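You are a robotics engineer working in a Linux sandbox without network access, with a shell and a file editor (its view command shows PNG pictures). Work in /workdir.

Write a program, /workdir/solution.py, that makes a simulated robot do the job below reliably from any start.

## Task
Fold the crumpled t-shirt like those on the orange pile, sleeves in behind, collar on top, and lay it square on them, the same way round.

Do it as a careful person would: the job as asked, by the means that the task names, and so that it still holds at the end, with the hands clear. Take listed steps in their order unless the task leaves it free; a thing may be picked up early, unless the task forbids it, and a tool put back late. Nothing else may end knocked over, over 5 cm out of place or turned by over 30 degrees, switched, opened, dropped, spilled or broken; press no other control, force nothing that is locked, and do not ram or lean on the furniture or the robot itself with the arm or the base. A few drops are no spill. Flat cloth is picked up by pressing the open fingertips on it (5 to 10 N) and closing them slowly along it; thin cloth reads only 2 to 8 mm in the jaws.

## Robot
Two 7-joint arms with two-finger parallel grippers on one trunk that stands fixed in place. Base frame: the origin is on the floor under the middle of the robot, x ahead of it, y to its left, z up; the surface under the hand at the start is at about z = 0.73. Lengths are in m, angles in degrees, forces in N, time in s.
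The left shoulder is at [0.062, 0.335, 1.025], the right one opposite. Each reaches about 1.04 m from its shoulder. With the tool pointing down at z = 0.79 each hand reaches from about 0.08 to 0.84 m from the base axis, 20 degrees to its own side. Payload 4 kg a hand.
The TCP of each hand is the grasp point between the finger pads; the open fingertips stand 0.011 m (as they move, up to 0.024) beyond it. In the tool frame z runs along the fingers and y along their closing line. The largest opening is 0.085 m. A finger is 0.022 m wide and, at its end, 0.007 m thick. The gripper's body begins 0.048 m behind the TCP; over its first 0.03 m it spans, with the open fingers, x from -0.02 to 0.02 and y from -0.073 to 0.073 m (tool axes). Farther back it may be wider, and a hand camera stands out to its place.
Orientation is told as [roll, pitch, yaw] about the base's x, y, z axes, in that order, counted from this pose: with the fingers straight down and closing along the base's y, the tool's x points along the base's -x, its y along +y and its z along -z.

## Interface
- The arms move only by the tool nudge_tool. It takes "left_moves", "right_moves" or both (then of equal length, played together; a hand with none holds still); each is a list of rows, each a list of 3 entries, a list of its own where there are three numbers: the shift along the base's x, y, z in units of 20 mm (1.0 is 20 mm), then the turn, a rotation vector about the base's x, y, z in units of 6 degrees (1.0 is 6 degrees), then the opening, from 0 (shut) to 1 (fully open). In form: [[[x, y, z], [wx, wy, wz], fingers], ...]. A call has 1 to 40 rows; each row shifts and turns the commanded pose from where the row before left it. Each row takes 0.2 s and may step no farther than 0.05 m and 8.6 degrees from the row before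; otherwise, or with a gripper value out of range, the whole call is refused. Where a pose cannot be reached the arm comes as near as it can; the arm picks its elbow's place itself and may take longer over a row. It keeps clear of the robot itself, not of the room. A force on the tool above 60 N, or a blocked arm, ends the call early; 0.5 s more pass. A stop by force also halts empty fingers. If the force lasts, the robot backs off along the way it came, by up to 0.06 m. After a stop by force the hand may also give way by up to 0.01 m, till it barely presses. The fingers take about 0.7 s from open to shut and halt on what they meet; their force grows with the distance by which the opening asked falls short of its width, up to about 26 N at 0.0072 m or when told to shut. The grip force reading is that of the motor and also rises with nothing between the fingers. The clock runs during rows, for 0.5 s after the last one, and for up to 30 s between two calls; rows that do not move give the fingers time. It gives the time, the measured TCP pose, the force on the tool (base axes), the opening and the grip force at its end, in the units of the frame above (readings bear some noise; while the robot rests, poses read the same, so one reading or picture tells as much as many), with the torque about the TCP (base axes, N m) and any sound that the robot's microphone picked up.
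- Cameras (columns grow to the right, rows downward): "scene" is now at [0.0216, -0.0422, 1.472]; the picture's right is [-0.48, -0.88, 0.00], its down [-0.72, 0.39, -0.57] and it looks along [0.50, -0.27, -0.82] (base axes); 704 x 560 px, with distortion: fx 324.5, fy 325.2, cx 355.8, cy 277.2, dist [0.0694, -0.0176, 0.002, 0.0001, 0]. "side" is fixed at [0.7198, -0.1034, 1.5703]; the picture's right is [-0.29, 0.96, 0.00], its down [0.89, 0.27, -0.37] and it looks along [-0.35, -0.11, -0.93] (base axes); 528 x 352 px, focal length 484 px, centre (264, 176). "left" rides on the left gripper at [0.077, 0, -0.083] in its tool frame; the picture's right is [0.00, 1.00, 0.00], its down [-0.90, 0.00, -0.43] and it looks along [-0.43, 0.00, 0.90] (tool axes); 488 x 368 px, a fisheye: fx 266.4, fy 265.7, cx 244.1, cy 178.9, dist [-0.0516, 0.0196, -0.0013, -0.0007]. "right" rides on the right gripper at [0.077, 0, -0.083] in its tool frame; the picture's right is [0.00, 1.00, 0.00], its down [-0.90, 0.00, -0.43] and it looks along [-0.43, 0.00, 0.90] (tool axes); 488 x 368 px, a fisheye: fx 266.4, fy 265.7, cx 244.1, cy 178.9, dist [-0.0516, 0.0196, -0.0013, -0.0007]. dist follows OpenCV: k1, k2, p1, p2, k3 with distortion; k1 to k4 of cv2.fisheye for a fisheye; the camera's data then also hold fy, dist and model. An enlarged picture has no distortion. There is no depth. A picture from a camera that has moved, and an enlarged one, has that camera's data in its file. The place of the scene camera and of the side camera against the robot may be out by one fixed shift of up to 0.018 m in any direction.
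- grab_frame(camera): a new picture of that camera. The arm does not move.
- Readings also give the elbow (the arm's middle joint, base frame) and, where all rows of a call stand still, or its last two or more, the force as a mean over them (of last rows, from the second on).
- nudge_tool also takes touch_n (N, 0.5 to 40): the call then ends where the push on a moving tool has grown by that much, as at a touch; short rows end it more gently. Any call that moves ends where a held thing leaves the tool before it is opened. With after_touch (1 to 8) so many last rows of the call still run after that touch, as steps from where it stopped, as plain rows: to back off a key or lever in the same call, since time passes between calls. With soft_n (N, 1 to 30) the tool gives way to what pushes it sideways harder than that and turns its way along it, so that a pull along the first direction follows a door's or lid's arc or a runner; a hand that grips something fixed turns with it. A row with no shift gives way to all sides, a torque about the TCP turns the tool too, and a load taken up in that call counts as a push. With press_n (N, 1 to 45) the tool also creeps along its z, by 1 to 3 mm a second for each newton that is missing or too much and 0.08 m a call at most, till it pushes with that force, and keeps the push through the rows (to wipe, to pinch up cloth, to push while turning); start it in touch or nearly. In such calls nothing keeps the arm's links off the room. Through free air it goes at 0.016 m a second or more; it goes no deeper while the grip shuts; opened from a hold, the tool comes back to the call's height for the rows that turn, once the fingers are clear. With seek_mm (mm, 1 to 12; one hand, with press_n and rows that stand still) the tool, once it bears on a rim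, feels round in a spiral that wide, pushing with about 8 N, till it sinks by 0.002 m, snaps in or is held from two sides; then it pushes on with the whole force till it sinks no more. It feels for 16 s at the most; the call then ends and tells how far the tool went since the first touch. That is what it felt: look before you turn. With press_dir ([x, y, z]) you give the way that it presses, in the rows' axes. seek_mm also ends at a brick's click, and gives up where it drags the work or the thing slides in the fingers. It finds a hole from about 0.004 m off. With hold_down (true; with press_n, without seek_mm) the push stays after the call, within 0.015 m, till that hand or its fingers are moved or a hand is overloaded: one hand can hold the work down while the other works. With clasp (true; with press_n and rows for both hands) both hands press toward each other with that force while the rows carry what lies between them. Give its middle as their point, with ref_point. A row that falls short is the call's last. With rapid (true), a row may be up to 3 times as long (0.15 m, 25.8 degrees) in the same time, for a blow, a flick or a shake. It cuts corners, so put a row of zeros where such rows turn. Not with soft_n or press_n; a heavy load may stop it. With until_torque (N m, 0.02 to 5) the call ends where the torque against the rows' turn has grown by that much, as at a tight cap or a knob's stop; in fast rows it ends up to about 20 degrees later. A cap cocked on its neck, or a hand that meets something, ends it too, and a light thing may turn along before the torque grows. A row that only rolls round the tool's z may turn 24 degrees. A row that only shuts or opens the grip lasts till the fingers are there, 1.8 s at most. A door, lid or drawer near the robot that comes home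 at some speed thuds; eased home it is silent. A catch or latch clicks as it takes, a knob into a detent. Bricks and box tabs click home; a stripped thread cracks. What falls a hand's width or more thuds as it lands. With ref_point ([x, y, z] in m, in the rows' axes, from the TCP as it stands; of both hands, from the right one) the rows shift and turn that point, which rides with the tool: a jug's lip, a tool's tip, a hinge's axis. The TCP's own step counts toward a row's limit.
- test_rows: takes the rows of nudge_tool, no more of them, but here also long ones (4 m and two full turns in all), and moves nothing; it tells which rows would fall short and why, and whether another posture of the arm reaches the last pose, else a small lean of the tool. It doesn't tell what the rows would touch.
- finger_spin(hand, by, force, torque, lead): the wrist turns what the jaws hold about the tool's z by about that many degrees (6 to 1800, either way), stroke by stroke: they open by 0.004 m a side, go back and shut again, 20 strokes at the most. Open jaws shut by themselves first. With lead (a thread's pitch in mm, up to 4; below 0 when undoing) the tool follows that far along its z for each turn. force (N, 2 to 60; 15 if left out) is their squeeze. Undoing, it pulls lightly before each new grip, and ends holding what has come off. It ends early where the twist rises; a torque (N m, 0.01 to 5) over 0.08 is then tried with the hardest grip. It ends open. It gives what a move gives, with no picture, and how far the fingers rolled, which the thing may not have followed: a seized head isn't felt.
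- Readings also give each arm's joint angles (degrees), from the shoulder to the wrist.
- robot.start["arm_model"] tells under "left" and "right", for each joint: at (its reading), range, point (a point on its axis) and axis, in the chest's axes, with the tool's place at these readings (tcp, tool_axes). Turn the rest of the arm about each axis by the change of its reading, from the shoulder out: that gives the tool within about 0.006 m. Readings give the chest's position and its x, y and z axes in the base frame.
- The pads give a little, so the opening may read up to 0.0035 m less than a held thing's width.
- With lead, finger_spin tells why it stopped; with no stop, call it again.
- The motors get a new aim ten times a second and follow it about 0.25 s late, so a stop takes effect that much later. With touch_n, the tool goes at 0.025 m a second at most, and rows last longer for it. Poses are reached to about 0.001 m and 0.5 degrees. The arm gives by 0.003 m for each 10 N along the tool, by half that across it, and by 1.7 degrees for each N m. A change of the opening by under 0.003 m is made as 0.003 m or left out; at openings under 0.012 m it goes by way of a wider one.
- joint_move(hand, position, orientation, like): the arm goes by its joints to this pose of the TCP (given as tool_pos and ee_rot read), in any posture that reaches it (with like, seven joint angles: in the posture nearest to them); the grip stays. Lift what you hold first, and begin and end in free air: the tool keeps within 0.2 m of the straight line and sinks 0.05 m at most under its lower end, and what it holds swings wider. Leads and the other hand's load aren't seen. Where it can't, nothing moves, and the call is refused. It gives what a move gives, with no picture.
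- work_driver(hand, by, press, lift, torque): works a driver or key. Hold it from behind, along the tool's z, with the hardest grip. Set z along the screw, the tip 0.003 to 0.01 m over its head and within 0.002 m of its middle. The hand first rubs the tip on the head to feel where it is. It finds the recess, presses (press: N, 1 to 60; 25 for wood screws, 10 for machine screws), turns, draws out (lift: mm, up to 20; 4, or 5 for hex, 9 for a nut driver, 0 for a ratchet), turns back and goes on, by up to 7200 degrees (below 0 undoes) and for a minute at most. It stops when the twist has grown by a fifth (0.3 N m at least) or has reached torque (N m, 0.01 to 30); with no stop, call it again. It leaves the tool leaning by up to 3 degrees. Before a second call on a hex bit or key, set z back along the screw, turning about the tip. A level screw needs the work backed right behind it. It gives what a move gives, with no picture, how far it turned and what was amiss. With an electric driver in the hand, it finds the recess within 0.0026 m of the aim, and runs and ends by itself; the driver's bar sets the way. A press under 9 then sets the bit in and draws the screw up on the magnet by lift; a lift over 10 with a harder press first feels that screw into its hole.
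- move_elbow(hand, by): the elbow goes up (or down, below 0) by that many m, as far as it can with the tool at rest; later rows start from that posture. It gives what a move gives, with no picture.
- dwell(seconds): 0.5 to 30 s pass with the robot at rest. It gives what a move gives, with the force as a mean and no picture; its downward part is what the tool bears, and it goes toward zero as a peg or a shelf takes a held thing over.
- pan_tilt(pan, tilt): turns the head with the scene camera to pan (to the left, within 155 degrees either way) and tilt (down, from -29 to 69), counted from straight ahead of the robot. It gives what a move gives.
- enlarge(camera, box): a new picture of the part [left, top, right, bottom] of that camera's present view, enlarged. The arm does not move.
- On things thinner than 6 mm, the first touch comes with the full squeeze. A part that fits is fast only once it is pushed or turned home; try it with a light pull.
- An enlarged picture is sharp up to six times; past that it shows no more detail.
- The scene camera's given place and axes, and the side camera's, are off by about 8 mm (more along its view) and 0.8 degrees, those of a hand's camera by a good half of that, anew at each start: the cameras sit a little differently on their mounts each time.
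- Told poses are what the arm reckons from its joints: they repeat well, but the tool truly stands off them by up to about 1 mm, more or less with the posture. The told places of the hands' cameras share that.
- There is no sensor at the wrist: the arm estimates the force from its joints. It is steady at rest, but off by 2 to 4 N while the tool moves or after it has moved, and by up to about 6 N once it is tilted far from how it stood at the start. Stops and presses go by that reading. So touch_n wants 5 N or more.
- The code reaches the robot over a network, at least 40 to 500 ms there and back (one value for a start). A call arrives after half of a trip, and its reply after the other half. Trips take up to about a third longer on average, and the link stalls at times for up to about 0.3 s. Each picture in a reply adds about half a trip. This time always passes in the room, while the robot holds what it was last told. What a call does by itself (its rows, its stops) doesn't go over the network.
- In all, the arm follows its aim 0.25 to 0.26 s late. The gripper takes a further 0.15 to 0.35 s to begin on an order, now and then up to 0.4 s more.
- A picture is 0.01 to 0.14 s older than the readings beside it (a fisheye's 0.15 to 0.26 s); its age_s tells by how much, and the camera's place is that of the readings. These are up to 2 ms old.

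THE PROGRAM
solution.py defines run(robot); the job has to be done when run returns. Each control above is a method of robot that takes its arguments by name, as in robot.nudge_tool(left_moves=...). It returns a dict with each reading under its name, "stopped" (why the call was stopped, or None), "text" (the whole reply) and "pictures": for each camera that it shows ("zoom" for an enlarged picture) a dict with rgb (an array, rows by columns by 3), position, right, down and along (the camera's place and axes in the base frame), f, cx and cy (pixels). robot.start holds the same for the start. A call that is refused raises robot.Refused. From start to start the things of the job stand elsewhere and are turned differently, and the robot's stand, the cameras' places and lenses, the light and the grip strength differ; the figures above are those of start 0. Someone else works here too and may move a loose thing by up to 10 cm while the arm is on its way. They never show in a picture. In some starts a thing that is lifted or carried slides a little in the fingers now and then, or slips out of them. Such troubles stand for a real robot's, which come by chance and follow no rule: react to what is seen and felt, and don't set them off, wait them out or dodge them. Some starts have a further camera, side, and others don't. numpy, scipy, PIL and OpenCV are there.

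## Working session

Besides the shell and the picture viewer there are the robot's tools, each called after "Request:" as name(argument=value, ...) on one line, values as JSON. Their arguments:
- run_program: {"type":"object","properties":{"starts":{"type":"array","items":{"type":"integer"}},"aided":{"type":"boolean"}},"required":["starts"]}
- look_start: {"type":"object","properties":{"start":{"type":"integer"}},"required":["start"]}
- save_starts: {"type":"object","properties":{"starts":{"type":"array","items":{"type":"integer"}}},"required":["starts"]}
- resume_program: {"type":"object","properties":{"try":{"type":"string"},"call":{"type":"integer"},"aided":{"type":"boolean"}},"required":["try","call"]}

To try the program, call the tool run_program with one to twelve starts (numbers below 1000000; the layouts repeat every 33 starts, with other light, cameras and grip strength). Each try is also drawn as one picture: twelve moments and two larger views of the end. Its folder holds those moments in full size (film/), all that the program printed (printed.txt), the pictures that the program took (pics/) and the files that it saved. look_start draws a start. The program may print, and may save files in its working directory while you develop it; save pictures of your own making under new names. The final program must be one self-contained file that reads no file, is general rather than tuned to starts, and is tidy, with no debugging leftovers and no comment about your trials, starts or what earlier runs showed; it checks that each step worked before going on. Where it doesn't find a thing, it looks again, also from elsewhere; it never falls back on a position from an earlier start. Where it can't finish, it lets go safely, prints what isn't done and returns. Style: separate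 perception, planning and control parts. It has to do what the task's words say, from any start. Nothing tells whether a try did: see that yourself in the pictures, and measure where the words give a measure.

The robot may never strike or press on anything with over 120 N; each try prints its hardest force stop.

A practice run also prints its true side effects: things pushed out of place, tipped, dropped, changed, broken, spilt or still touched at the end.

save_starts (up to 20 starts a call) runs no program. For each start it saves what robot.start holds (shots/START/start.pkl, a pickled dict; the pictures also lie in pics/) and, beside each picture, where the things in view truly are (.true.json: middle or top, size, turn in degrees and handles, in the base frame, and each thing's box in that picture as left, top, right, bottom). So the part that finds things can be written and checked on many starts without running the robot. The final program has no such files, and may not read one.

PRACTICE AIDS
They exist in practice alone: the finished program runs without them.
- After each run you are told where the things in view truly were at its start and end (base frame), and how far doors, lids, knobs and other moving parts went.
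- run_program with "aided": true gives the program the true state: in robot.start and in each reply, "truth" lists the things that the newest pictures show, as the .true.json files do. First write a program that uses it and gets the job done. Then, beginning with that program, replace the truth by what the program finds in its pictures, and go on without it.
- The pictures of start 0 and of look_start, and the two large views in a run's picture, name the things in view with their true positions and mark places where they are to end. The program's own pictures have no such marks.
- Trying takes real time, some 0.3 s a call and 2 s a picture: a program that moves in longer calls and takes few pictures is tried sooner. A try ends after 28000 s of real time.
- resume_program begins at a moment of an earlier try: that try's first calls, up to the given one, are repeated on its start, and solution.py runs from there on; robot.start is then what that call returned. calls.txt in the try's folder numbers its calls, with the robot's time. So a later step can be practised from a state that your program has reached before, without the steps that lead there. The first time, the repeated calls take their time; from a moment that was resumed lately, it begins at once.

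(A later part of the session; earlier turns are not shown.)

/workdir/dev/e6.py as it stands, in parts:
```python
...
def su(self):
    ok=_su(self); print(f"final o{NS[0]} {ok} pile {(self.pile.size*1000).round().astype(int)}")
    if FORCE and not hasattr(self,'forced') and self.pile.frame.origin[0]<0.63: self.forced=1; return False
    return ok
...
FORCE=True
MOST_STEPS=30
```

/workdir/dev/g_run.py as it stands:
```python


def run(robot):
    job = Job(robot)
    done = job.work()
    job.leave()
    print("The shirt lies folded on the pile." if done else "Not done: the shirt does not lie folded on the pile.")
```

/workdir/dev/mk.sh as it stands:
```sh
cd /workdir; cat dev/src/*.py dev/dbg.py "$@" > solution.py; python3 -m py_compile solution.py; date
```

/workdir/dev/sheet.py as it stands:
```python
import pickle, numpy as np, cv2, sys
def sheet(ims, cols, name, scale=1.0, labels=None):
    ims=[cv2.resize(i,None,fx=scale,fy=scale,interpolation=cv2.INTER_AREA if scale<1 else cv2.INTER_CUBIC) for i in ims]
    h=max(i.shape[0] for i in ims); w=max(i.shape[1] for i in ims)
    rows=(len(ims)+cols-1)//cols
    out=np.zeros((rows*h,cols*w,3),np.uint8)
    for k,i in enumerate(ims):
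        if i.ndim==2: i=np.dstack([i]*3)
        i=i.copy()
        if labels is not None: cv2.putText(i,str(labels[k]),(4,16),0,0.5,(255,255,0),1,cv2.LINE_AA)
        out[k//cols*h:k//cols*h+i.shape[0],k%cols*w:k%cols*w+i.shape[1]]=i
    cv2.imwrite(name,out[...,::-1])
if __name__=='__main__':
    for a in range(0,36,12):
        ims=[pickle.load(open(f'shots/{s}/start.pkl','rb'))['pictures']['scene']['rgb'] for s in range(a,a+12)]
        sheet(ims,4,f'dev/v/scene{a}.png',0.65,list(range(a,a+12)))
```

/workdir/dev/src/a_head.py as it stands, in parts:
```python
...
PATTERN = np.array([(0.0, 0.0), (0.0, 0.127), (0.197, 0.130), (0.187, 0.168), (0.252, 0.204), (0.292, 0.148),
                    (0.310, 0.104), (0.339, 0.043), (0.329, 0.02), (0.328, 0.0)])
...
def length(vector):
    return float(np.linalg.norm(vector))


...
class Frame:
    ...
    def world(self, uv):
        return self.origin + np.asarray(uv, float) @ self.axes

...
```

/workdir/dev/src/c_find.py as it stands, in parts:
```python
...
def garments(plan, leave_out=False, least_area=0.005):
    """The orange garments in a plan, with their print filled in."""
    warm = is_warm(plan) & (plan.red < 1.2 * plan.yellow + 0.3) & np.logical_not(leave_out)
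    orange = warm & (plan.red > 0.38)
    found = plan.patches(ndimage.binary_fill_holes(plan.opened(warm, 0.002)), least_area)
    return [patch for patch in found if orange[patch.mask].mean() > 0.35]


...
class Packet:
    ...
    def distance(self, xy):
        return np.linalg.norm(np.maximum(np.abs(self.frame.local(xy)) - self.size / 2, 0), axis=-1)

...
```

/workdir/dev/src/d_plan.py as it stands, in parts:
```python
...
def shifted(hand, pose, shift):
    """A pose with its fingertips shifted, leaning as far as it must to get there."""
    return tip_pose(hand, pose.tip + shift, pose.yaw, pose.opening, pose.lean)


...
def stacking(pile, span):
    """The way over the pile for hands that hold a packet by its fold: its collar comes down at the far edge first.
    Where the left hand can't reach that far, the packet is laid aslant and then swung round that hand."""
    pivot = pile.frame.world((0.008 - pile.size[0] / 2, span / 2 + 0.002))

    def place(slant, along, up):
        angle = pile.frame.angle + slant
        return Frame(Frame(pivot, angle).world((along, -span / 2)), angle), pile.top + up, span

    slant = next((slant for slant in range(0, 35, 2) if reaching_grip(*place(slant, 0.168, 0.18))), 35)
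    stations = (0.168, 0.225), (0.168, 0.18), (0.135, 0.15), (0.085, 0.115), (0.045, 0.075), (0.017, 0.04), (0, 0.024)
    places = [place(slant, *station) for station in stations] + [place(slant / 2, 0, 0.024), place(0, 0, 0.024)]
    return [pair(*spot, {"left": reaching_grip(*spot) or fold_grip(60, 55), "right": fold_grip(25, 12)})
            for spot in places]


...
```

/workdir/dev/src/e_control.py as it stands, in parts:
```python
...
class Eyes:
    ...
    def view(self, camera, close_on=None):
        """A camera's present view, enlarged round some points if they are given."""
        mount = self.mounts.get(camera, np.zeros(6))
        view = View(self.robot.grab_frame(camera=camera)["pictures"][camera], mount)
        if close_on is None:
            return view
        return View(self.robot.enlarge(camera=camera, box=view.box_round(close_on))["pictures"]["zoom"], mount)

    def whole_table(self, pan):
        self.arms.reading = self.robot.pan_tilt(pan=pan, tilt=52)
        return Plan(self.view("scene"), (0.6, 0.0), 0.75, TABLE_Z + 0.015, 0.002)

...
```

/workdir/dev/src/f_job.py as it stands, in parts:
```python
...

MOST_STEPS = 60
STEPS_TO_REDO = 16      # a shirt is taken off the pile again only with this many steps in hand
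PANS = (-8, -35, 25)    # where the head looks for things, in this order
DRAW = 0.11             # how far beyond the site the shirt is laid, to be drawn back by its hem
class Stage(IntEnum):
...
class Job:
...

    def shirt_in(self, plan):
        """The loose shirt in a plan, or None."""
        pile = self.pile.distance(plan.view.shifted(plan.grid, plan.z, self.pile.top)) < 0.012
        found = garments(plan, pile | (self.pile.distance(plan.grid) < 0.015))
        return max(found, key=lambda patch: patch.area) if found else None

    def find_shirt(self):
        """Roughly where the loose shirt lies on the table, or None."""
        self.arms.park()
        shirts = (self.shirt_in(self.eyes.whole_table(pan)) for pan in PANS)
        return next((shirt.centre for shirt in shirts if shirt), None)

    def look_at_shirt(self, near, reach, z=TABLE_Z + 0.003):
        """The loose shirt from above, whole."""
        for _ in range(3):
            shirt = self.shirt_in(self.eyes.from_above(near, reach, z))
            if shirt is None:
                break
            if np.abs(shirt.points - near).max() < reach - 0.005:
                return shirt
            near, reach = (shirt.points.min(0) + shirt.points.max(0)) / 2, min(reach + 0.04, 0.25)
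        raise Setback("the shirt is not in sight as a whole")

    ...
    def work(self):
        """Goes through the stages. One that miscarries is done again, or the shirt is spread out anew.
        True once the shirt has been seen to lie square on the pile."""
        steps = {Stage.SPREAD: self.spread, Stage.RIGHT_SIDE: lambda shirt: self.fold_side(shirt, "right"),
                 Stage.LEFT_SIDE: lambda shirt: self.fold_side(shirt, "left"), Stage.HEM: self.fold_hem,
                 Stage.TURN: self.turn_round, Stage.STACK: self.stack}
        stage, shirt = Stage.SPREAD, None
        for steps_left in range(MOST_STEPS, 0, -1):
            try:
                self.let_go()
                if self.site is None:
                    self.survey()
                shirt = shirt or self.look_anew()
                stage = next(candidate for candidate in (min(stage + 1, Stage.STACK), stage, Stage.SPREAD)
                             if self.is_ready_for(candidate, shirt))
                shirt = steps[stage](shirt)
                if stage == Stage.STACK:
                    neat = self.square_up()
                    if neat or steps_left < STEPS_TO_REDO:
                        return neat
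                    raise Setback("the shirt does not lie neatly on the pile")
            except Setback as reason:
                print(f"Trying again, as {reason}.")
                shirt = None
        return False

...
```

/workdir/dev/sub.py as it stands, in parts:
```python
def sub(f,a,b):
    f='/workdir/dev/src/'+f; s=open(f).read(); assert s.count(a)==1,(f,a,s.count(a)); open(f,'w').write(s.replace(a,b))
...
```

```bash
cd /workdir; cp -r dev/src dev/src_044; python3 - <<'E'
exec(open('dev/sub.py').read())
sub('f_job.py','''    def shirt_in(self, plan):
        """The loose shirt in a plan, or None."""
        pile = self.pile.distance(plan.view.shifted(plan.grid, plan.z, self.pile.top)) < 0.012
        found = garments(plan, pile | (self.pile.distance(plan.grid) < 0.015))
''','''    def shirt_in(self, plan, margin=0.013):
        """The loose shirt in a plan, or None. The pile is left out, with a margin round its foot and its top."""
        top = plan.view.shifted(plan.grid, plan.z, self.pile.top + margin / 2)
        found = garments(plan, np.minimum(self.pile.distance(top), self.pile.distance(plan.grid)) < margin)
''')
sub('f_job.py','self.shirt_in(self.eyes.whole_table(pan)) for pan','self.shirt_in(self.eyes.whole_table(pan), 0.035) for pan')
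sub('f_job.py','''        """The loose shirt from above, whole."""
        for _ in range(3):
''','''        """The loose shirt from above, whole. The hand goes no nearer to the wall than the pile is."""
        for _ in range(3):
            near = np.array([near[0], max(near[1], self.pile.frame.origin[1])])
''')
sub('d_plan.py','pile.frame.world((0.008 - pile.size[0] / 2,','pile.frame.world((0.013 - pile.size[0] / 2,')
sub('f_job.py','''        stage, shirt = Stage.SPREAD, None
        for steps_left''','''        stage, shirt, setbacks = Stage.SPREAD, None, 0
        for steps_left''')
sub('f_job.py','''                shirt = steps[stage](shirt)
''','''                shirt, setbacks = steps[stage](shirt), 0
''')
sub('f_job.py','''                print(f"Trying again, as {reason}.")
                shirt = None
''','''                shirt, setbacks = None, setbacks + 1
                if setbacks > MOST_SETBACKS:
                    print(f"Giving up, as {reason}.")
                    break
                print(f"Trying again, as {reason}.")
''')
sub('f_job.py','''MOST_STEPS = 60
''','''MOST_STEPS = 60
MOST_SETBACKS = 8       # in a row
''')
sub('f_job.py','''        size = [PATTERN[:, 0].max() + 0.012, width - 0.001] if stage == Stage.HEM else \\
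            [self.pile.size[0] + 0.008, width + 0.003]
''','''        strip, folded = (PATTERN[:, 0].max() + 0.012, width - 0.001), (self.pile.size[0] + 0.008, width + 0.003)
        size = strip if stage == Stage.HEM else folded
''')
E
grep -n "look_down" dev/src/f_job.py; cat dev/sub.py
```

```text
103:    def look_down(self, uv, reach, z=TABLE_Z + 0.003):
170:        return self.look_down((0.16, 0), 0.24)
187:        return self.look_down((DRAW + 0.16, 0), 0.24)
196:        return self.look_down((0.17, 0), 0.24)
232:        return self.look_down((0.17, 0), 0.24)
248:        return self.look_down((0.25, 0), 0.16, TABLE_Z + 0.012)
258:        return self.look_down((0.16, 0), 0.16, TABLE_Z + 0.012)
def sub(f,a,b):
    f='/workdir/dev/src/'+f; s=open(f).read(); assert s.count(a)==1,(f,a,s.count(a)); open(f,'w').write(s.replace(a,b))
def between(f,a,b,new):
    f='/workdir/dev/src/'+f; s=open(f).read(); assert s.count(a)==1,(a,s.count(a)); i=s.index(a); j=s.index(b,i+1) if b else len(s); open(f,'w').write(s[:i]+new+s[j:])
```

```bash
cd /workdir
python3 - <<'E'
s=open('/workdir/dev/e6.py').read()
s=s.replace("self.pile.frame.origin[0]<0.63:","length(self.pile.frame.origin-[0.61,-0.336])<0.025:").replace("MOST_STEPS=30\n","")
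open('/workdir/dev/e6.py','w').write(s)
E
sh dev/mk.sh dev/e6.py dev/g_run.py; python3 -c "
for s in (250,264,266,267,270,272,273,275,281,282,290,292): print(s,s%33,end=' | ')"
```

```text
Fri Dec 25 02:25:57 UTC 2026
250 19 | 264 0 | 266 2 | 267 3 | 270 6 | 272 8 | 273 9 | 275 11 | 281 17 | 282 18 | 290 26 | 292 28 | 
```

Request:
run_program(starts=[250,264,266,267,270,272,273,275,281,282,290,292])

```text
start 250: the program ran to its end; ended at 787 s after 301 calls; force stops 0; side effects: none; picture: runs/045_start250/film.png
truly, at the start (base frame, m): crumpled t-shirt middle [0.591, -0.086, 0.75], its own corners (two of the hem, then the upper outer ends) [[0.665, -0.173, 0.732], [0.557, -0.116, 0.731], [0.58, -0.02, 0.731], [0.67, -0.081, 0.737]], the middle of its top edge [0.618, -0.124, 0.742], 27% lying open; folded orange t-shirt middle [0.61, -0.336, 0.78], turned -90.0 degrees; folded orange t-shirt middle [0.615, -0.332, 0.76], turned -89.0 degrees; folded orange t-shirt middle [0.608, -0.34, 0.74], turned -91.0 degrees; red peg middle [0.52, 0.387, 0.774], turned -90.0 degrees; red peg middle [0.56, 0.387, 0.774], turned -90.0 degrees; red peg middle [0.6, 0.387, 0.774], turned -90.0 degrees
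truly, at the end (base frame, m): crumpled t-shirt middle [0.601, -0.333, 0.806], its own corners (two of the hem, then the upper outer ends) [[0.698, -0.294, 0.799], [0.68, -0.376, 0.797], [0.626, -0.308, 0.805], [0.601, -0.35, 0.806]], the middle of its top edge [0.681, -0.345, 0.798], 24% lying open; red peg middle [0.52, 0.387, 0.774], turned -90.0 degrees; red peg middle [0.56, 0.387, 0.774], turned -90.0 degrees; folded orange t-shirt middle [0.61, -0.336, 0.78], turned -90.0 degrees; red peg middle [0.6, 0.387, 0.774], turned -90.0 degrees; folded orange t-shirt middle [0.615, -0.332, 0.76], turned -89.0 degrees; folded orange t-shirt middle [0.608, -0.34, 0.74], turned -91.0 degrees; red peg middle [0.64, 0.387, 0.774], turned -90.0 degrees; red peg middle [0.68, 0.387, 0.774], turned -90.0 degrees
   cal z 0.787 along -3 mis 0.1
diagonal o6 t=77 
shoulders o10 t=132 
hem o11 t=167 
side o12 t=187 
side o13 t=222 
hem o14 t=257 0 [352 142] b3
round o15 t=291 -1 [178 146] b4
stack o16 t=311 -177 [179 144] b2
laid o18 off [  4 -10] -3 mis 17 over 14 cr -4
laid o19 off [ 3 -3] -3 mis 10 over 10 cr -1
final o19 True pile [166 157]
Trying again, as the shirt does not lie neatly on the pile.
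diagonal o23 t=389 
diagonal o27 t=446 
shoulders o31 t=509 
shoulders o32 t=546 
hem o33 t=581 
side o34 t=600 
side o35 t=632 
hem o36 t=658 1 [356 139] b5
round o37 t=689 6 [183 141] b8
stack o38 t=712 -176 [182 141] b4
laid o40 off [  1 -25] -8 mis 42 over 17 cr -6
laid o41 off [ 3 -8] -3 mis 15 over 5 cr -1
laid o42 off [ 3 -5] -2 mis 12 over 5 cr 1
final o42 True pile [166 156]
The shirt lies folded on the pile.

start 264: the program ran to its end; ended at 351 s after 139 calls; force stops 0; side effects: none; picture: runs/045_start264/film.png
truly, at the start (base frame, m): crumpled t-shirt middle [0.604, -0.153, 0.75], its own corners (two of the hem, then the upper outer ends) [[0.653, -0.257, 0.732], [0.564, -0.173, 0.731], [0.611, -0.087, 0.731], [0.682, -0.17, 0.737]], the middle of its top edge [0.62, -0.197, 0.742], 27% lying open; folded orange t-shirt middle [0.61, -0.436, 0.78], turned -90.0 degrees; folded orange t-shirt middle [0.616, -0.431, 0.76], turned -89.0 degrees; folded orange t-shirt middle [0.608, -0.44, 0.74], turned -91.0 degrees
truly, at the end (base frame, m): crumpled t-shirt middle [0.599, -0.432, 0.804], its own corners (two of the hem, then the upper outer ends) [[0.689, -0.405, 0.797], [0.687, -0.476, 0.798], [0.604, -0.41, 0.799], [0.61, -0.455, 0.807]], the middle of its top edge [0.683, -0.44, 0.801], 26% lying open; red peg middle [0.52, 0.287, 0.774], turned -90.0 degrees; red peg middle [0.56, 0.287, 0.774], turned -90.0 degrees; red peg middle [0.6, 0.287, 0.774], turned -90.0 degrees; folded orange t-shirt middle [0.61, -0.436, 0.78], turned -90.0 degrees; folded orange t-shirt middle [0.616, -0.431, 0.76], turned -89.0 degrees; folded orange t-shirt middle [0.608, -0.44, 0.74], turned -91.0 degrees; red peg middle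 [0.64, 0.287, 0.774], turned -90.0 degrees
   cal z 0.787 along -4 mis 0.3
diagonal o5 t=71 
shoulders o9 t=120 
hem o10 t=156 
side o11 t=173 
side o12 t=210 
hem o13 t=239 2 [354 142] b6
round o14 t=271 2 [178 142] b3
stack o15 t=291 -178 [179 143] b5
laid o17 off [ -4 -15] -6 mis 29 over 5 cr 4
laid o18 off [ 1 -6] 0 mis 6 over 7 cr 13
final o18 True pile [167 158]
The shirt lies folded on the pile.

start 266: the program ran to its end; ended at 343 s after 139 calls; force stops 0; side effects: none; picture: runs/045_start266/film.png
truly, at the start (base frame, m): crumpled t-shirt middle [0.513, -0.11, 0.75], its own corners (two of the hem, then the upper outer ends) [[0.577, -0.205, 0.732], [0.477, -0.136, 0.731], [0.511, -0.043, 0.731], [0.593, -0.115, 0.737]], the middle of its top edge [0.536, -0.151, 0.742], 26% lying open; folded orange t-shirt middle [0.56, -0.386, 0.78], turned -90.0 degrees; folded orange t-shirt middle [0.566, -0.381, 0.76], turned -89.0 degrees; folded orange t-shirt middle [0.558, -0.39, 0.74], turned -91.0 degrees; red peg middle [0.47, 0.337, 0.774], turned -90.0 degrees; red peg middle [0.51, 0.337, 0.774], turned -90.0 degrees; red peg middle [0.55, 0.337, 0.774], turned -90.0 degrees; red peg middle [0.59, 0.337, 0.774], turned -90.0 degrees; red peg middle [0.63, 0.337, 0.774], turned -90.0 degrees
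truly, at the end (base frame, m): crumpled t-shirt middle [0.55, -0.383, 0.804], its own corners (two of the hem, then the upper outer ends) [[0.638, -0.323, 0.8], [0.632, -0.455, 0.8], [0.575, -0.378, 0.796], [0.558, -0.413, 0.803]], the middle of its top edge [0.631, -0.384, 0.797], 28% lying open; red peg middle [0.47, 0.337, 0.774], turned -90.0 degrees; red peg middle [0.51, 0.337, 0.774], turned -90.0 degrees; folded orange t-shirt middle [0.56, -0.386, 0.78], turned -90.0 degrees; red peg middle [0.55, 0.337, 0.774], turned -90.0 degrees; folded orange t-shirt middle [0.566, -0.381, 0.76], turned -89.0 degrees; folded orange t-shirt middle [0.558, -0.39, 0.74], turned -91.0 degrees; red peg middle [0.59, 0.337, 0.774], turned -90.0 degrees; red peg middle [0.63, 0.337, 0.774], turned -90.0 degrees; red peg middle [0.67, 0.337, 0.774], turned -90.0 degrees
   cal z 0.785 along -3 mis 0.2
diagonal o5 t=69 
shoulders o9 t=118 
hem o10 t=151 
side o11 t=169 
side o12 t=200 
hem o13 t=229 2 [351 145] b4
round o14 t=261 -0 [183 145] b5
stack o15 t=281 -180 [176 146] b2
laid o17 off [15 -5] -4 mis 24 over 8 cr 9
laid o18 off [0 0] -2 mis 6 over 9 cr -2
final o18 True pile [165 157]
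The shirt lies folded on the pile.

start 267: the program ran to its end; ended at 414 s after 155 calls; force stops 0; side effects: none; picture: runs/045_start267/film.png
truly, at the start (base frame, m): crumpled t-shirt middle [0.572, -0.098, 0.75], its own corners (two of the hem, then the upper outer ends) [[0.646, -0.185, 0.732], [0.538, -0.128, 0.731], [0.56, -0.032, 0.731], [0.651, -0.093, 0.737]], the middle of its top edge [0.599, -0.136, 0.742], 27% lying open; red peg middle [0.52, 0.337, 0.774], turned -90.0 degrees; red peg middle [0.56, 0.337, 0.774], turned -90.0 degrees; folded orange t-shirt middle [0.61, -0.386, 0.78], turned -90.0 degrees; red peg middle [0.6, 0.337, 0.774], turned -90.0 degrees; red peg middle [0.64, 0.337, 0.774], turned -90.0 degrees; folded orange t-shirt middle [0.615, -0.382, 0.76], turned -89.0 degrees; red peg middle [0.68, 0.337, 0.774], turned -90.0 degrees; folded orange t-shirt middle [0.608, -0.39, 0.74], turned -91.0 degrees; red peg middle [0.72, 0.337, 0.774], turned -90.0 degrees
truly, at the end (base frame, m): crumpled t-shirt middle [0.591, -0.384, 0.803], its own corners (two of the hem, then the upper outer ends) [[0.676, -0.367, 0.795], [0.665, -0.427, 0.793], [0.603, -0.366, 0.799], [0.601, -0.405, 0.799]], the middle of its top edge [0.683, -0.379, 0.793], 27% lying open; red peg middle [0.52, 0.337, 0.774], turned -90.0 degrees; red peg middle [0.56, 0.337, 0.774], turned -90.0 degrees; red peg middle [0.6, 0.337, 0.774], turned -90.0 degrees; folded orange t-shirt middle [0.61, -0.386, 0.78], turned -90.0 degrees; folded orange t-shirt middle [0.615, -0.382, 0.76], turned -89.0 degrees; folded orange t-shirt middle [0.608, -0.39, 0.74], turned -91.0 degrees; red peg middle [0.64, 0.337, 0.774], turned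 -90.0 degrees; red peg middle [0.68, 0.337, 0.774], turned -90.0 degrees
   cal z 0.787 along -2 mis 0.2
diagonal o5 t=78 
   missed
shoulders o12 t=164 
hem o13 t=202 
side o14 t=221 
side o15 t=250 
hem o16 t=284 1 [353 139] b4
round o17 t=316 -0 [174 141] b6
stack o18 t=338 -178 [172 142] b2
laid o20 off [-1  4] -1 mis 6 over 10 cr 25
laid o21 off [2 2] -3 mis 8 over 10 cr 23
laid o22 off [5 1] -4 mis 11 over 9 cr 18
final o22 True pile [165 156]
The shirt lies folded on the pile.

start 270: the program ran to its end; ended at 1194 s after 432 calls; force stops 0; side effects: none; picture: runs/045_start270/film.png
truly, at the start (base frame, m): crumpled t-shirt middle [0.654, -0.254, 0.75], its own corners (two of the hem, then the upper outer ends) [[0.74, -0.329, 0.732], [0.625, -0.289, 0.731], [0.634, -0.191, 0.731], [0.731, -0.238, 0.737]], the middle of its top edge [0.687, -0.287, 0.742], 26% lying open; red peg middle [0.57, 0.187, 0.774], turned -90.0 degrees; red peg middle [0.61, 0.187, 0.774], turned -90.0 degrees; red peg middle [0.65, 0.187, 0.774], turned -90.0 degrees; red peg middle [0.69, 0.187, 0.774], turned -90.0 degrees; folded orange t-shirt middle [0.66, -0.536, 0.78], turned -90.0 degrees; red peg middle [0.73, 0.187, 0.774], turned -90.0 degrees; folded orange t-shirt middle [0.665, -0.532, 0.76], turned -89.0 degrees; red peg middle [0.77, 0.187, 0.774], turned -90.0 degrees; folded orange t-shirt middle [0.658, -0.54, 0.74], turned -91.0 degrees
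truly, at the end (base frame, m): crumpled t-shirt middle [0.652, -0.531, 0.802], its own corners (two of the hem, then the upper outer ends) [[0.741, -0.468, 0.793], [0.741, -0.598, 0.799], [0.657, -0.515, 0.796], [0.659, -0.541, 0.801]], the middle of its top edge [0.736, -0.536, 0.796], 28% lying open; red peg middle [0.57, 0.187, 0.774], turned -90.0 degrees; safety goggles middle [0.15, 0.73, 0.757], turned -80.0 degrees; red peg middle [0.61, 0.187, 0.774], turned -90.0 degrees
   cal z 0.787 along -0 mis 0.3
diagonal o5 t=75 
shoulders o9 t=135 
shoulders o10 t=170 
hem o11 t=206 
side o12 t=226 
side o13 t=260 
hem o14 t=288 2 [349 143] b5
round o15 t=326 -1 [179 145] b3
stack o16 t=348 -178 [177 144] b3
laid o18 off [5 3] 0 mis 7 over 24 cr -3
laid o19 off [ 0 -1] 0 mis 2 over 20 cr 1
laid o20 off [4 1] -0 mis 5 over 21 cr -1
final o20 False pile [165 158]
Trying again, as the shirt does not lie neatly on the pile.
diagonal o24 t=438 
diagonal o28 t=498 
shoulders o32 t=554 
diagonal o33 t=593 
shoulders o37 t=651 
diagonal o38 t=683 
shoulders o42 t=750 
diagonal o43 t=785 
shoulders o47 t=853 
diagonal o48 t=885 
shoulders o52 t=948 
hem o53 t=989 
side o54 t=1010 
side o55 t=1043 
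hem o56 t=1071 0 [349 146] b2
round o57 t=1102 0 [183 146] b3
stack o58 t=1124 -181 [179 146] b2
laid o60 off [-3 -1] -8 mis 22 over 12 cr 7
laid o61 off [ 3 -2] -1 mis 5 over 12 cr 3
final o61 True pile [166 158]
The shirt lies folded on the pile.

start 272: the program ran to its end; ended at 371 s after 140 calls; force stops 0; side effects: none; picture: runs/045_start272/film.png
truly, at the start (base frame, m): crumpled t-shirt middle [0.571, -0.248, 0.75], its own corners (two of the hem, then the upper outer ends) [[0.612, -0.355, 0.732], [0.529, -0.265, 0.731], [0.583, -0.182, 0.731], [0.647, -0.27, 0.737]], the middle of its top edge [0.584, -0.293, 0.742], 26% lying open; folded orange t-shirt middle [0.56, -0.536, 0.78], turned -90.0 degrees; red peg middle [0.47, 0.187, 0.774], turned -90.0 degrees; red peg middle [0.51, 0.187, 0.774], turned -90.0 degrees; red peg middle [0.55, 0.187, 0.774], turned -90.0 degrees; folded orange t-shirt middle [0.565, -0.532, 0.76], turned -89.0 degrees; folded orange t-shirt middle [0.558, -0.54, 0.74], turned -91.0 degrees; red peg middle [0.59, 0.187, 0.774], turned -90.0 degrees; red peg middle [0.63, 0.187, 0.774], turned -90.0 degrees; red peg middle [0.67, 0.187, 0.774], turned -90.0 degrees
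truly, at the end (base frame, m): crumpled t-shirt middle [0.549, -0.535, 0.803], its own corners (two of the hem, then the upper outer ends) [[0.648, -0.487, 0.803], [0.634, -0.598, 0.797], [0.563, -0.527, 0.795], [0.553, -0.543, 0.808]], the middle of its top edge [0.633, -0.532, 0.8], 30% lying open; red peg middle [0.47, 0.187, 0.774], turned -90.0 degrees; red peg middle [0.51, 0.187, 0.774], turned -90.0 degrees; red peg middle [0.55, 0.187, 0.774], turned -90.0 degrees; folded orange t-shirt middle [0.56, -0.536, 0.78], turned -90.0 degrees; folded orange t-shirt middle [0.565, -0.532, 0.76], turned -89.0 degrees; folded orange t-shirt middle [0.558, -0.54, 0.74], turned -91.0 degrees; red peg middle [0.59, 0.187, 0.774], turned -90.0 degrees; red peg middle [0.63, 0.187, 0.774], turned -90.0 degrees
   cal z 0.788 along 3 mis 0.2
diagonal o5 t=78 
shoulders o9 t=133 
hem o10 t=167 
side o11 t=187 
side o12 t=219 
hem o13 t=249 0 [353 149] b5
round o14 t=281 4 [178 155] b5
stack o15 t=303 -176 [179 155] b4
laid o17 off [ -2 -16] 1 mis 17 over 16 cr 0
laid o18 off [ 2 -4] 2 mis 9 over 16 cr 10
final o18 True pile [166 158]
The shirt lies folded on the pile.

start 273: the program ran to its end; ended at 312 s after 132 calls; force stops 0; side effects: none; picture: runs/045_start273/film.png
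truly, at the start (base frame, m): crumpled t-shirt middle [0.57, -0.168, 0.75], its own corners (two of the hem, then the upper outer ends) [[0.628, -0.268, 0.732], [0.532, -0.192, 0.731], [0.572, -0.102, 0.731], [0.649, -0.179, 0.737]], the middle of its top edge [0.591, -0.211, 0.742], 26% lying open; folded orange t-shirt middle [0.56, -0.436, 0.78], turned -90.0 degrees; folded orange t-shirt middle [0.565, -0.432, 0.76], turned -89.0 degrees; folded orange t-shirt middle [0.558, -0.44, 0.74], turned -91.0 degrees; red peg middle [0.47, 0.287, 0.774], turned -90.0 degrees; red peg middle [0.51, 0.287, 0.774], turned -90.0 degrees; red peg middle [0.55, 0.287, 0.774], turned -90.0 degrees; red peg middle [0.59, 0.287, 0.774], turned -90.0 degrees
truly, at the end (base frame, m): crumpled t-shirt middle [0.549, -0.436, 0.803], its own corners (two of the hem, then the upper outer ends) [[0.629, -0.4, 0.81], [0.635, -0.477, 0.8], [0.561, -0.395, 0.8], [0.558, -0.459, 0.801]], the middle of its top edge [0.634, -0.433, 0.807], 27% lying open; red peg middle [0.47, 0.287, 0.774], turned -90.0 degrees; red peg middle [0.51, 0.287, 0.774], turned -90.0 degrees; red peg middle [0.55, 0.287, 0.774], turned -90.0 degrees; folded orange t-shirt middle [0.56, -0.436, 0.78], turned -90.0 degrees; folded orange t-shirt middle [0.565, -0.432, 0.76], turned -89.0 degrees; folded orange t-shirt middle [0.558, -0.44, 0.74], turned -91.0 degrees; red peg middle [0.59, 0.287, 0.774], turned -90.0 degrees; red peg middle [0.63, 0.287, 0.774], turned -90.0 degrees; red peg middle [0.67, 0.287, 0.774], turned -90.0 degrees
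   cal z 0.785 along -0 mis 0.2
diagonal o5 t=65 
shoulders o9 t=117 
hem o10 t=151 
side o11 t=167 
side o12 t=197 
hem o13 t=221 2 [351 143] b6
round o14 t=245 4 [175 147] b6
stack o15 t=264 -180 [175 148] b5
laid o17 off [-1 -4] 0 mis 5 over 8 cr 4
final o17 True pile [167 158]
The shirt lies folded on the pile.

start 275: the program ran to its end; ended at 335 s after 142 calls; force stops 0; side effects: none; picture: runs/045_start275/film.png
truly, at the start (base frame, m): crumpled t-shirt middle [0.679, -0.123, 0.75], its own corners (two of the hem, then the upper outer ends) [[0.758, -0.206, 0.732], [0.647, -0.155, 0.731], [0.665, -0.058, 0.731], [0.758, -0.114, 0.737]], the middle of its top edge [0.709, -0.159, 0.742], 26% lying open; folded orange t-shirt middle [0.71, -0.386, 0.78], turned -90.0 degrees; red peg middle [0.62, 0.337, 0.774], turned -90.0 degrees; folded orange t-shirt middle [0.716, -0.381, 0.76], turned -89.0 degrees; red peg middle [0.66, 0.337, 0.774], turned -90.0 degrees; folded orange t-shirt middle [0.708, -0.39, 0.74], turned -91.0 degrees
truly, at the end (base frame, m): crumpled t-shirt middle [0.704, -0.378, 0.803], its own corners (two of the hem, then the upper outer ends) [[0.791, -0.324, 0.8], [0.785, -0.436, 0.798], [0.729, -0.364, 0.795], [0.728, -0.392, 0.802]], the middle of its top edge [0.781, -0.389, 0.797], 28% lying open; red peg middle [0.62, 0.337, 0.774], turned -90.0 degrees; red peg middle [0.66, 0.337, 0.774], turned -90.0 degrees
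   cal z 0.786 along -1 mis 0.4
diagonal o6 t=68 
shoulders o10 t=123 
hem o11 t=154 
side o12 t=171 
side o13 t=202 
hem o14 t=227 0 [348 141] b3
round o15 t=257 -0 [173 142] b3
stack o16 t=277 -178 [175 142] b3
laid o18 off [  6 -18] -4 mis 27 over 15 cr 1
laid o19 off [-1  1] -4 mis 8 over 14 cr 2
final o19 True pile [167 158]
The shirt lies folded on the pile.

start 281: the program ran to its end; ended at 371 s after 143 calls; force stops 0; side effects: none; picture: runs/045_start281/film.png
truly, at the start (base frame, m): crumpled t-shirt middle [0.565, -0.209, 0.75], its own corners (two of the hem, then the upper outer ends) [[0.63, -0.303, 0.732], [0.529, -0.236, 0.731], [0.562, -0.142, 0.731], [0.645, -0.213, 0.737]], the middle of its top edge [0.589, -0.249, 0.742], 27% lying open; folded orange t-shirt middle [0.61, -0.486, 0.78], turned -90.0 degrees; folded orange t-shirt middle [0.615, -0.482, 0.76], turned -89.0 degrees; folded orange t-shirt middle [0.608, -0.49, 0.74], turned -91.0 degrees; red peg middle [0.52, 0.237, 0.774], turned -90.0 degrees; red peg middle [0.56, 0.237, 0.774], turned -90.0 degrees; red peg middle [0.6, 0.237, 0.774], turned -90.0 degrees; red peg middle [0.64, 0.237, 0.774], turned -90.0 degrees
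truly, at the end (base frame, m): crumpled t-shirt middle [0.599, -0.481, 0.803], its own corners (two of the hem, then the upper outer ends) [[0.693, -0.419, 0.796], [0.677, -0.561, 0.792], [0.619, -0.458, 0.795], [0.617, -0.507, 0.802]], the middle of its top edge [0.68, -0.484, 0.796], 28% lying open; red peg middle [0.52, 0.237, 0.774], turned -90.0 degrees; red peg middle [0.56, 0.237, 0.774], turned -90.0 degrees; red peg middle [0.6, 0.237, 0.774], turned -90.0 degrees; folded orange t-shirt middle [0.61, -0.486, 0.78], turned -90.0 degrees; folded orange t-shirt middle [0.615, -0.482, 0.76], turned -89.0 degrees; folded orange t-shirt middle [0.608, -0.49, 0.74], turned -91.0 degrees; red peg middle [0.64, 0.237, 0.774], turned -90.0 degrees
   cal z 0.786 along 3 mis 0.4
diagonal o6 t=79 
shoulders o10 t=137 
hem o11 t=170 
side o12 t=189 
side o13 t=220 
hem o14 t=247 2 [350 147] b5
round o15 t=279 1 [174 148] b3
stack o16 t=302 -178 [176 148] b2
laid o18 off [ 5 -6] -3 mis 14 over 7 cr 1
laid o19 off [-1  0] -1 mis 2 over 12 cr 4
final o19 True pile [167 160]
The shirt lies folded on the pile.

start 282: the program ran to its end; ended at 356 s after 139 calls; force stops 0; side effects: none; picture: runs/045_start282/film.png
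truly, at the start (base frame, m): crumpled t-shirt middle [0.599, -0.108, 0.75], its own corners (two of the hem, then the upper outer ends) [[0.633, -0.218, 0.732], [0.556, -0.123, 0.731], [0.616, -0.044, 0.731], [0.674, -0.136, 0.737]], the middle of its top edge [0.609, -0.154, 0.742], 26% lying open; folded orange t-shirt middle [0.66, -0.386, 0.78], turned -90.0 degrees; folded orange t-shirt middle [0.666, -0.381, 0.76], turned -89.0 degrees; folded orange t-shirt middle [0.658, -0.39, 0.74], turned -91.0 degrees; red peg middle [0.57, 0.337, 0.774], turned -90.0 degrees; red peg middle [0.61, 0.337, 0.774], turned -90.0 degrees; red peg middle [0.65, 0.337, 0.774], turned -90.0 degrees
truly, at the end (base frame, m): crumpled t-shirt middle [0.641, -0.383, 0.803], its own corners (two of the hem, then the upper outer ends) [[0.739, -0.332, 0.798], [0.719, -0.455, 0.798], [0.649, -0.377, 0.795], [0.652, -0.413, 0.8]], the middle of its top edge [0.728, -0.365, 0.801], 29% lying open; red peg middle [0.57, 0.337, 0.774], turned -90.0 degrees; red peg middle [0.61, 0.337, 0.774], turned -90.0 degrees; red peg middle [0.65, 0.337, 0.774], turned -90.0 degrees; folded orange t-shirt middle [0.66, -0.386, 0.78], turned -90.0 degrees; folded orange t-shirt middle [0.666, -0.381, 0.76], turned -89.0 degrees; folded orange t-shirt middle [0.658, -0.39, 0.74], turned -91.0 degrees
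   cal z 0.786 along -8 mis 0.2
diagonal o5 t=70 
shoulders o9 t=122 
hem o10 t=164 
side o11 t=181 
side o12 t=209 
hem o13 t=243 2 [352 147] b5
round o14 t=273 6 [186 149] b9
stack o15 t=294 -178 [183 151] b6
laid o17 off [-12   3] 2 mis 16 over 16 cr 34
laid o18 off [-4  3] 4 mis 13 over 15 cr 14
final o18 True pile [166 158]
The shirt lies folded on the pile.

start 290: the program ran to its end; ended at 374 s after 143 calls; force stops 0; side effects: none; picture: runs/045_start290/film.png
truly, at the start (base frame, m): crumpled t-shirt middle [0.704, -0.289, 0.75], its own corners (two of the hem, then the upper outer ends) [[0.786, -0.369, 0.732], [0.674, -0.322, 0.731], [0.688, -0.224, 0.731], [0.783, -0.277, 0.737]], the middle of its top edge [0.735, -0.324, 0.742], 26% lying open; folded orange t-shirt middle [0.71, -0.536, 0.78], turned -90.0 degrees; red peg middle [0.62, 0.187, 0.774], turned -90.0 degrees
truly, at the end (base frame, m): crumpled t-shirt middle [0.697, -0.531, 0.805], its own corners (two of the hem, then the upper outer ends) [[0.79, -0.482, 0.8], [0.784, -0.575, 0.797], [0.718, -0.497, 0.799], [0.711, -0.569, 0.808]], the middle of its top edge [0.778, -0.522, 0.801], 25% lying open; red peg middle [0.62, 0.187, 0.774], turned -90.0 degrees
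   cal z 0.787 along 4 mis 0.1
diagonal o5 t=72 
   missed
shoulders o12 t=154 
hem o13 t=187 
side o14 t=206 
side o15 t=234 
hem o16 t=261 2 [361 143] b7
round o17 t=291 2 [178 146] b4
stack o18 t=313 -180 [178 147] b4
laid o20 off [-2  0] 1 mis 4 over 13 cr 11
final o20 True pile [168 158]
The shirt lies folded on the pile.

start 292: the program ran to its end; ended at 955 s after 390 calls; force stops 0; side effects: none; picture: runs/045_start292/film.png
truly, at the start (base frame, m): crumpled t-shirt middle [0.632, -0.199, 0.75], its own corners (two of the hem, then the upper outer ends) [[0.679, -0.304, 0.732], [0.591, -0.219, 0.731], [0.641, -0.133, 0.731], [0.709, -0.217, 0.737]], the middle of its top edge [0.648, -0.243, 0.742], 26% lying open; folded orange t-shirt middle [0.66, -0.486, 0.78], turned -90.0 degrees; folded orange t-shirt middle [0.665, -0.482, 0.76], turned -89.0 degrees; folded orange t-shirt middle [0.658, -0.49, 0.74], turned -91.0 degrees; red peg middle [0.57, 0.237, 0.774], turned -90.0 degrees; red peg middle [0.61, 0.237, 0.774], turned -90.0 degrees; red peg middle [0.65, 0.237, 0.774], turned -90.0 degrees; red peg middle [0.69, 0.237, 0.774], turned -90.0 degrees
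truly, at the end (base frame, m): crumpled t-shirt middle [0.649, -0.479, 0.803], its own corners (two of the hem, then the upper outer ends) [[0.739, -0.409, 0.796], [0.733, -0.529, 0.797], [0.654, -0.47, 0.795], [0.666, -0.492, 0.8]], the middle of its top edge [0.734, -0.487, 0.796], 29% lying open; red peg middle [0.57, 0.237, 0.774], turned -90.0 degrees; red peg middle [0.61, 0.237, 0.774], turned -90.0 degrees; red peg middle [0.65, 0.237, 0.774], turned -90.0 degrees; folded orange t-shirt middle [0.66, -0.486, 0.78], turned -90.0 degrees
   cal z 0.787 along -1 mis 0.3
diagonal o5 t=70 
   missed
shoulders o12 t=147 
hem o13 t=179 
side o14 t=196 
side o15 t=224 
hem o16 t=249 -0 [349 141] b4
round o17 t=276 -2 [181 144] b3
stack o18 t=295 -179 [175 145] b3
laid o20 off [ 2 -9] -2 mis 14 over 21 cr 8
laid o21 off [3 2] 1 mis 5 over 25 cr 10
laid o22 off [0 1] 0 mis 1 over 25 cr 7
final o22 False pile [165 157]
Trying again, as the shirt does not lie neatly on the pile.
diagonal o26 t=378 
diagonal o30 t=438 
shoulders o34 t=501 
Trying again, as the left hand holds no cloth.
diagonal o38 t=543 
shoulders o42 t=591 
diagonal o43 t=628 
   missed
shoulders o50 t=702 
shoulders o51 t=737 
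hem o52 t=768 
side o53 t=784 
side o54 t=811 
hem o55 t=840 0 [348 144] b2
round o56 t=870 -0 [177 146] b2
stack o57 t=890 -179 [175 147] b3
laid o59 off [-2 -8] -5 mis 20 over 16 cr 2
laid o60 off [3 0] -1 mis 6 over 16 cr -1
final o60 True pile [165 158]
The shirt lies folded on the pile.
```

```bash
cd /workdir; python3 dev/fin.py 045 320 5 final
```

```text
250 final far 6 near 2 left 0 right 10
250 final far 5 near -14 left -3 right -5
264 final far -2 near -0 left 0 right -5
266 final far -3 near 2 left 2 right 3
267 final far -7 near 4 left -3 right 2
270 final far 3 near -3 left 19 right -3
270 final far 1 near -2 left 9 right -3
272 final far 2 near -2 left 7 right 16
273 final far -1 near 2 left 2 right 3
275 final far 1 near 2 left 10 right 3
281 final far -5 near 1 left 9 right 1
282 final far -6 near 4 left 13 right 8
290 final far -3 near -3 left 10 right -4
292 final far 1 near 4 left 23 right -1
292 final far -4 near 3 left 14 right -4
```

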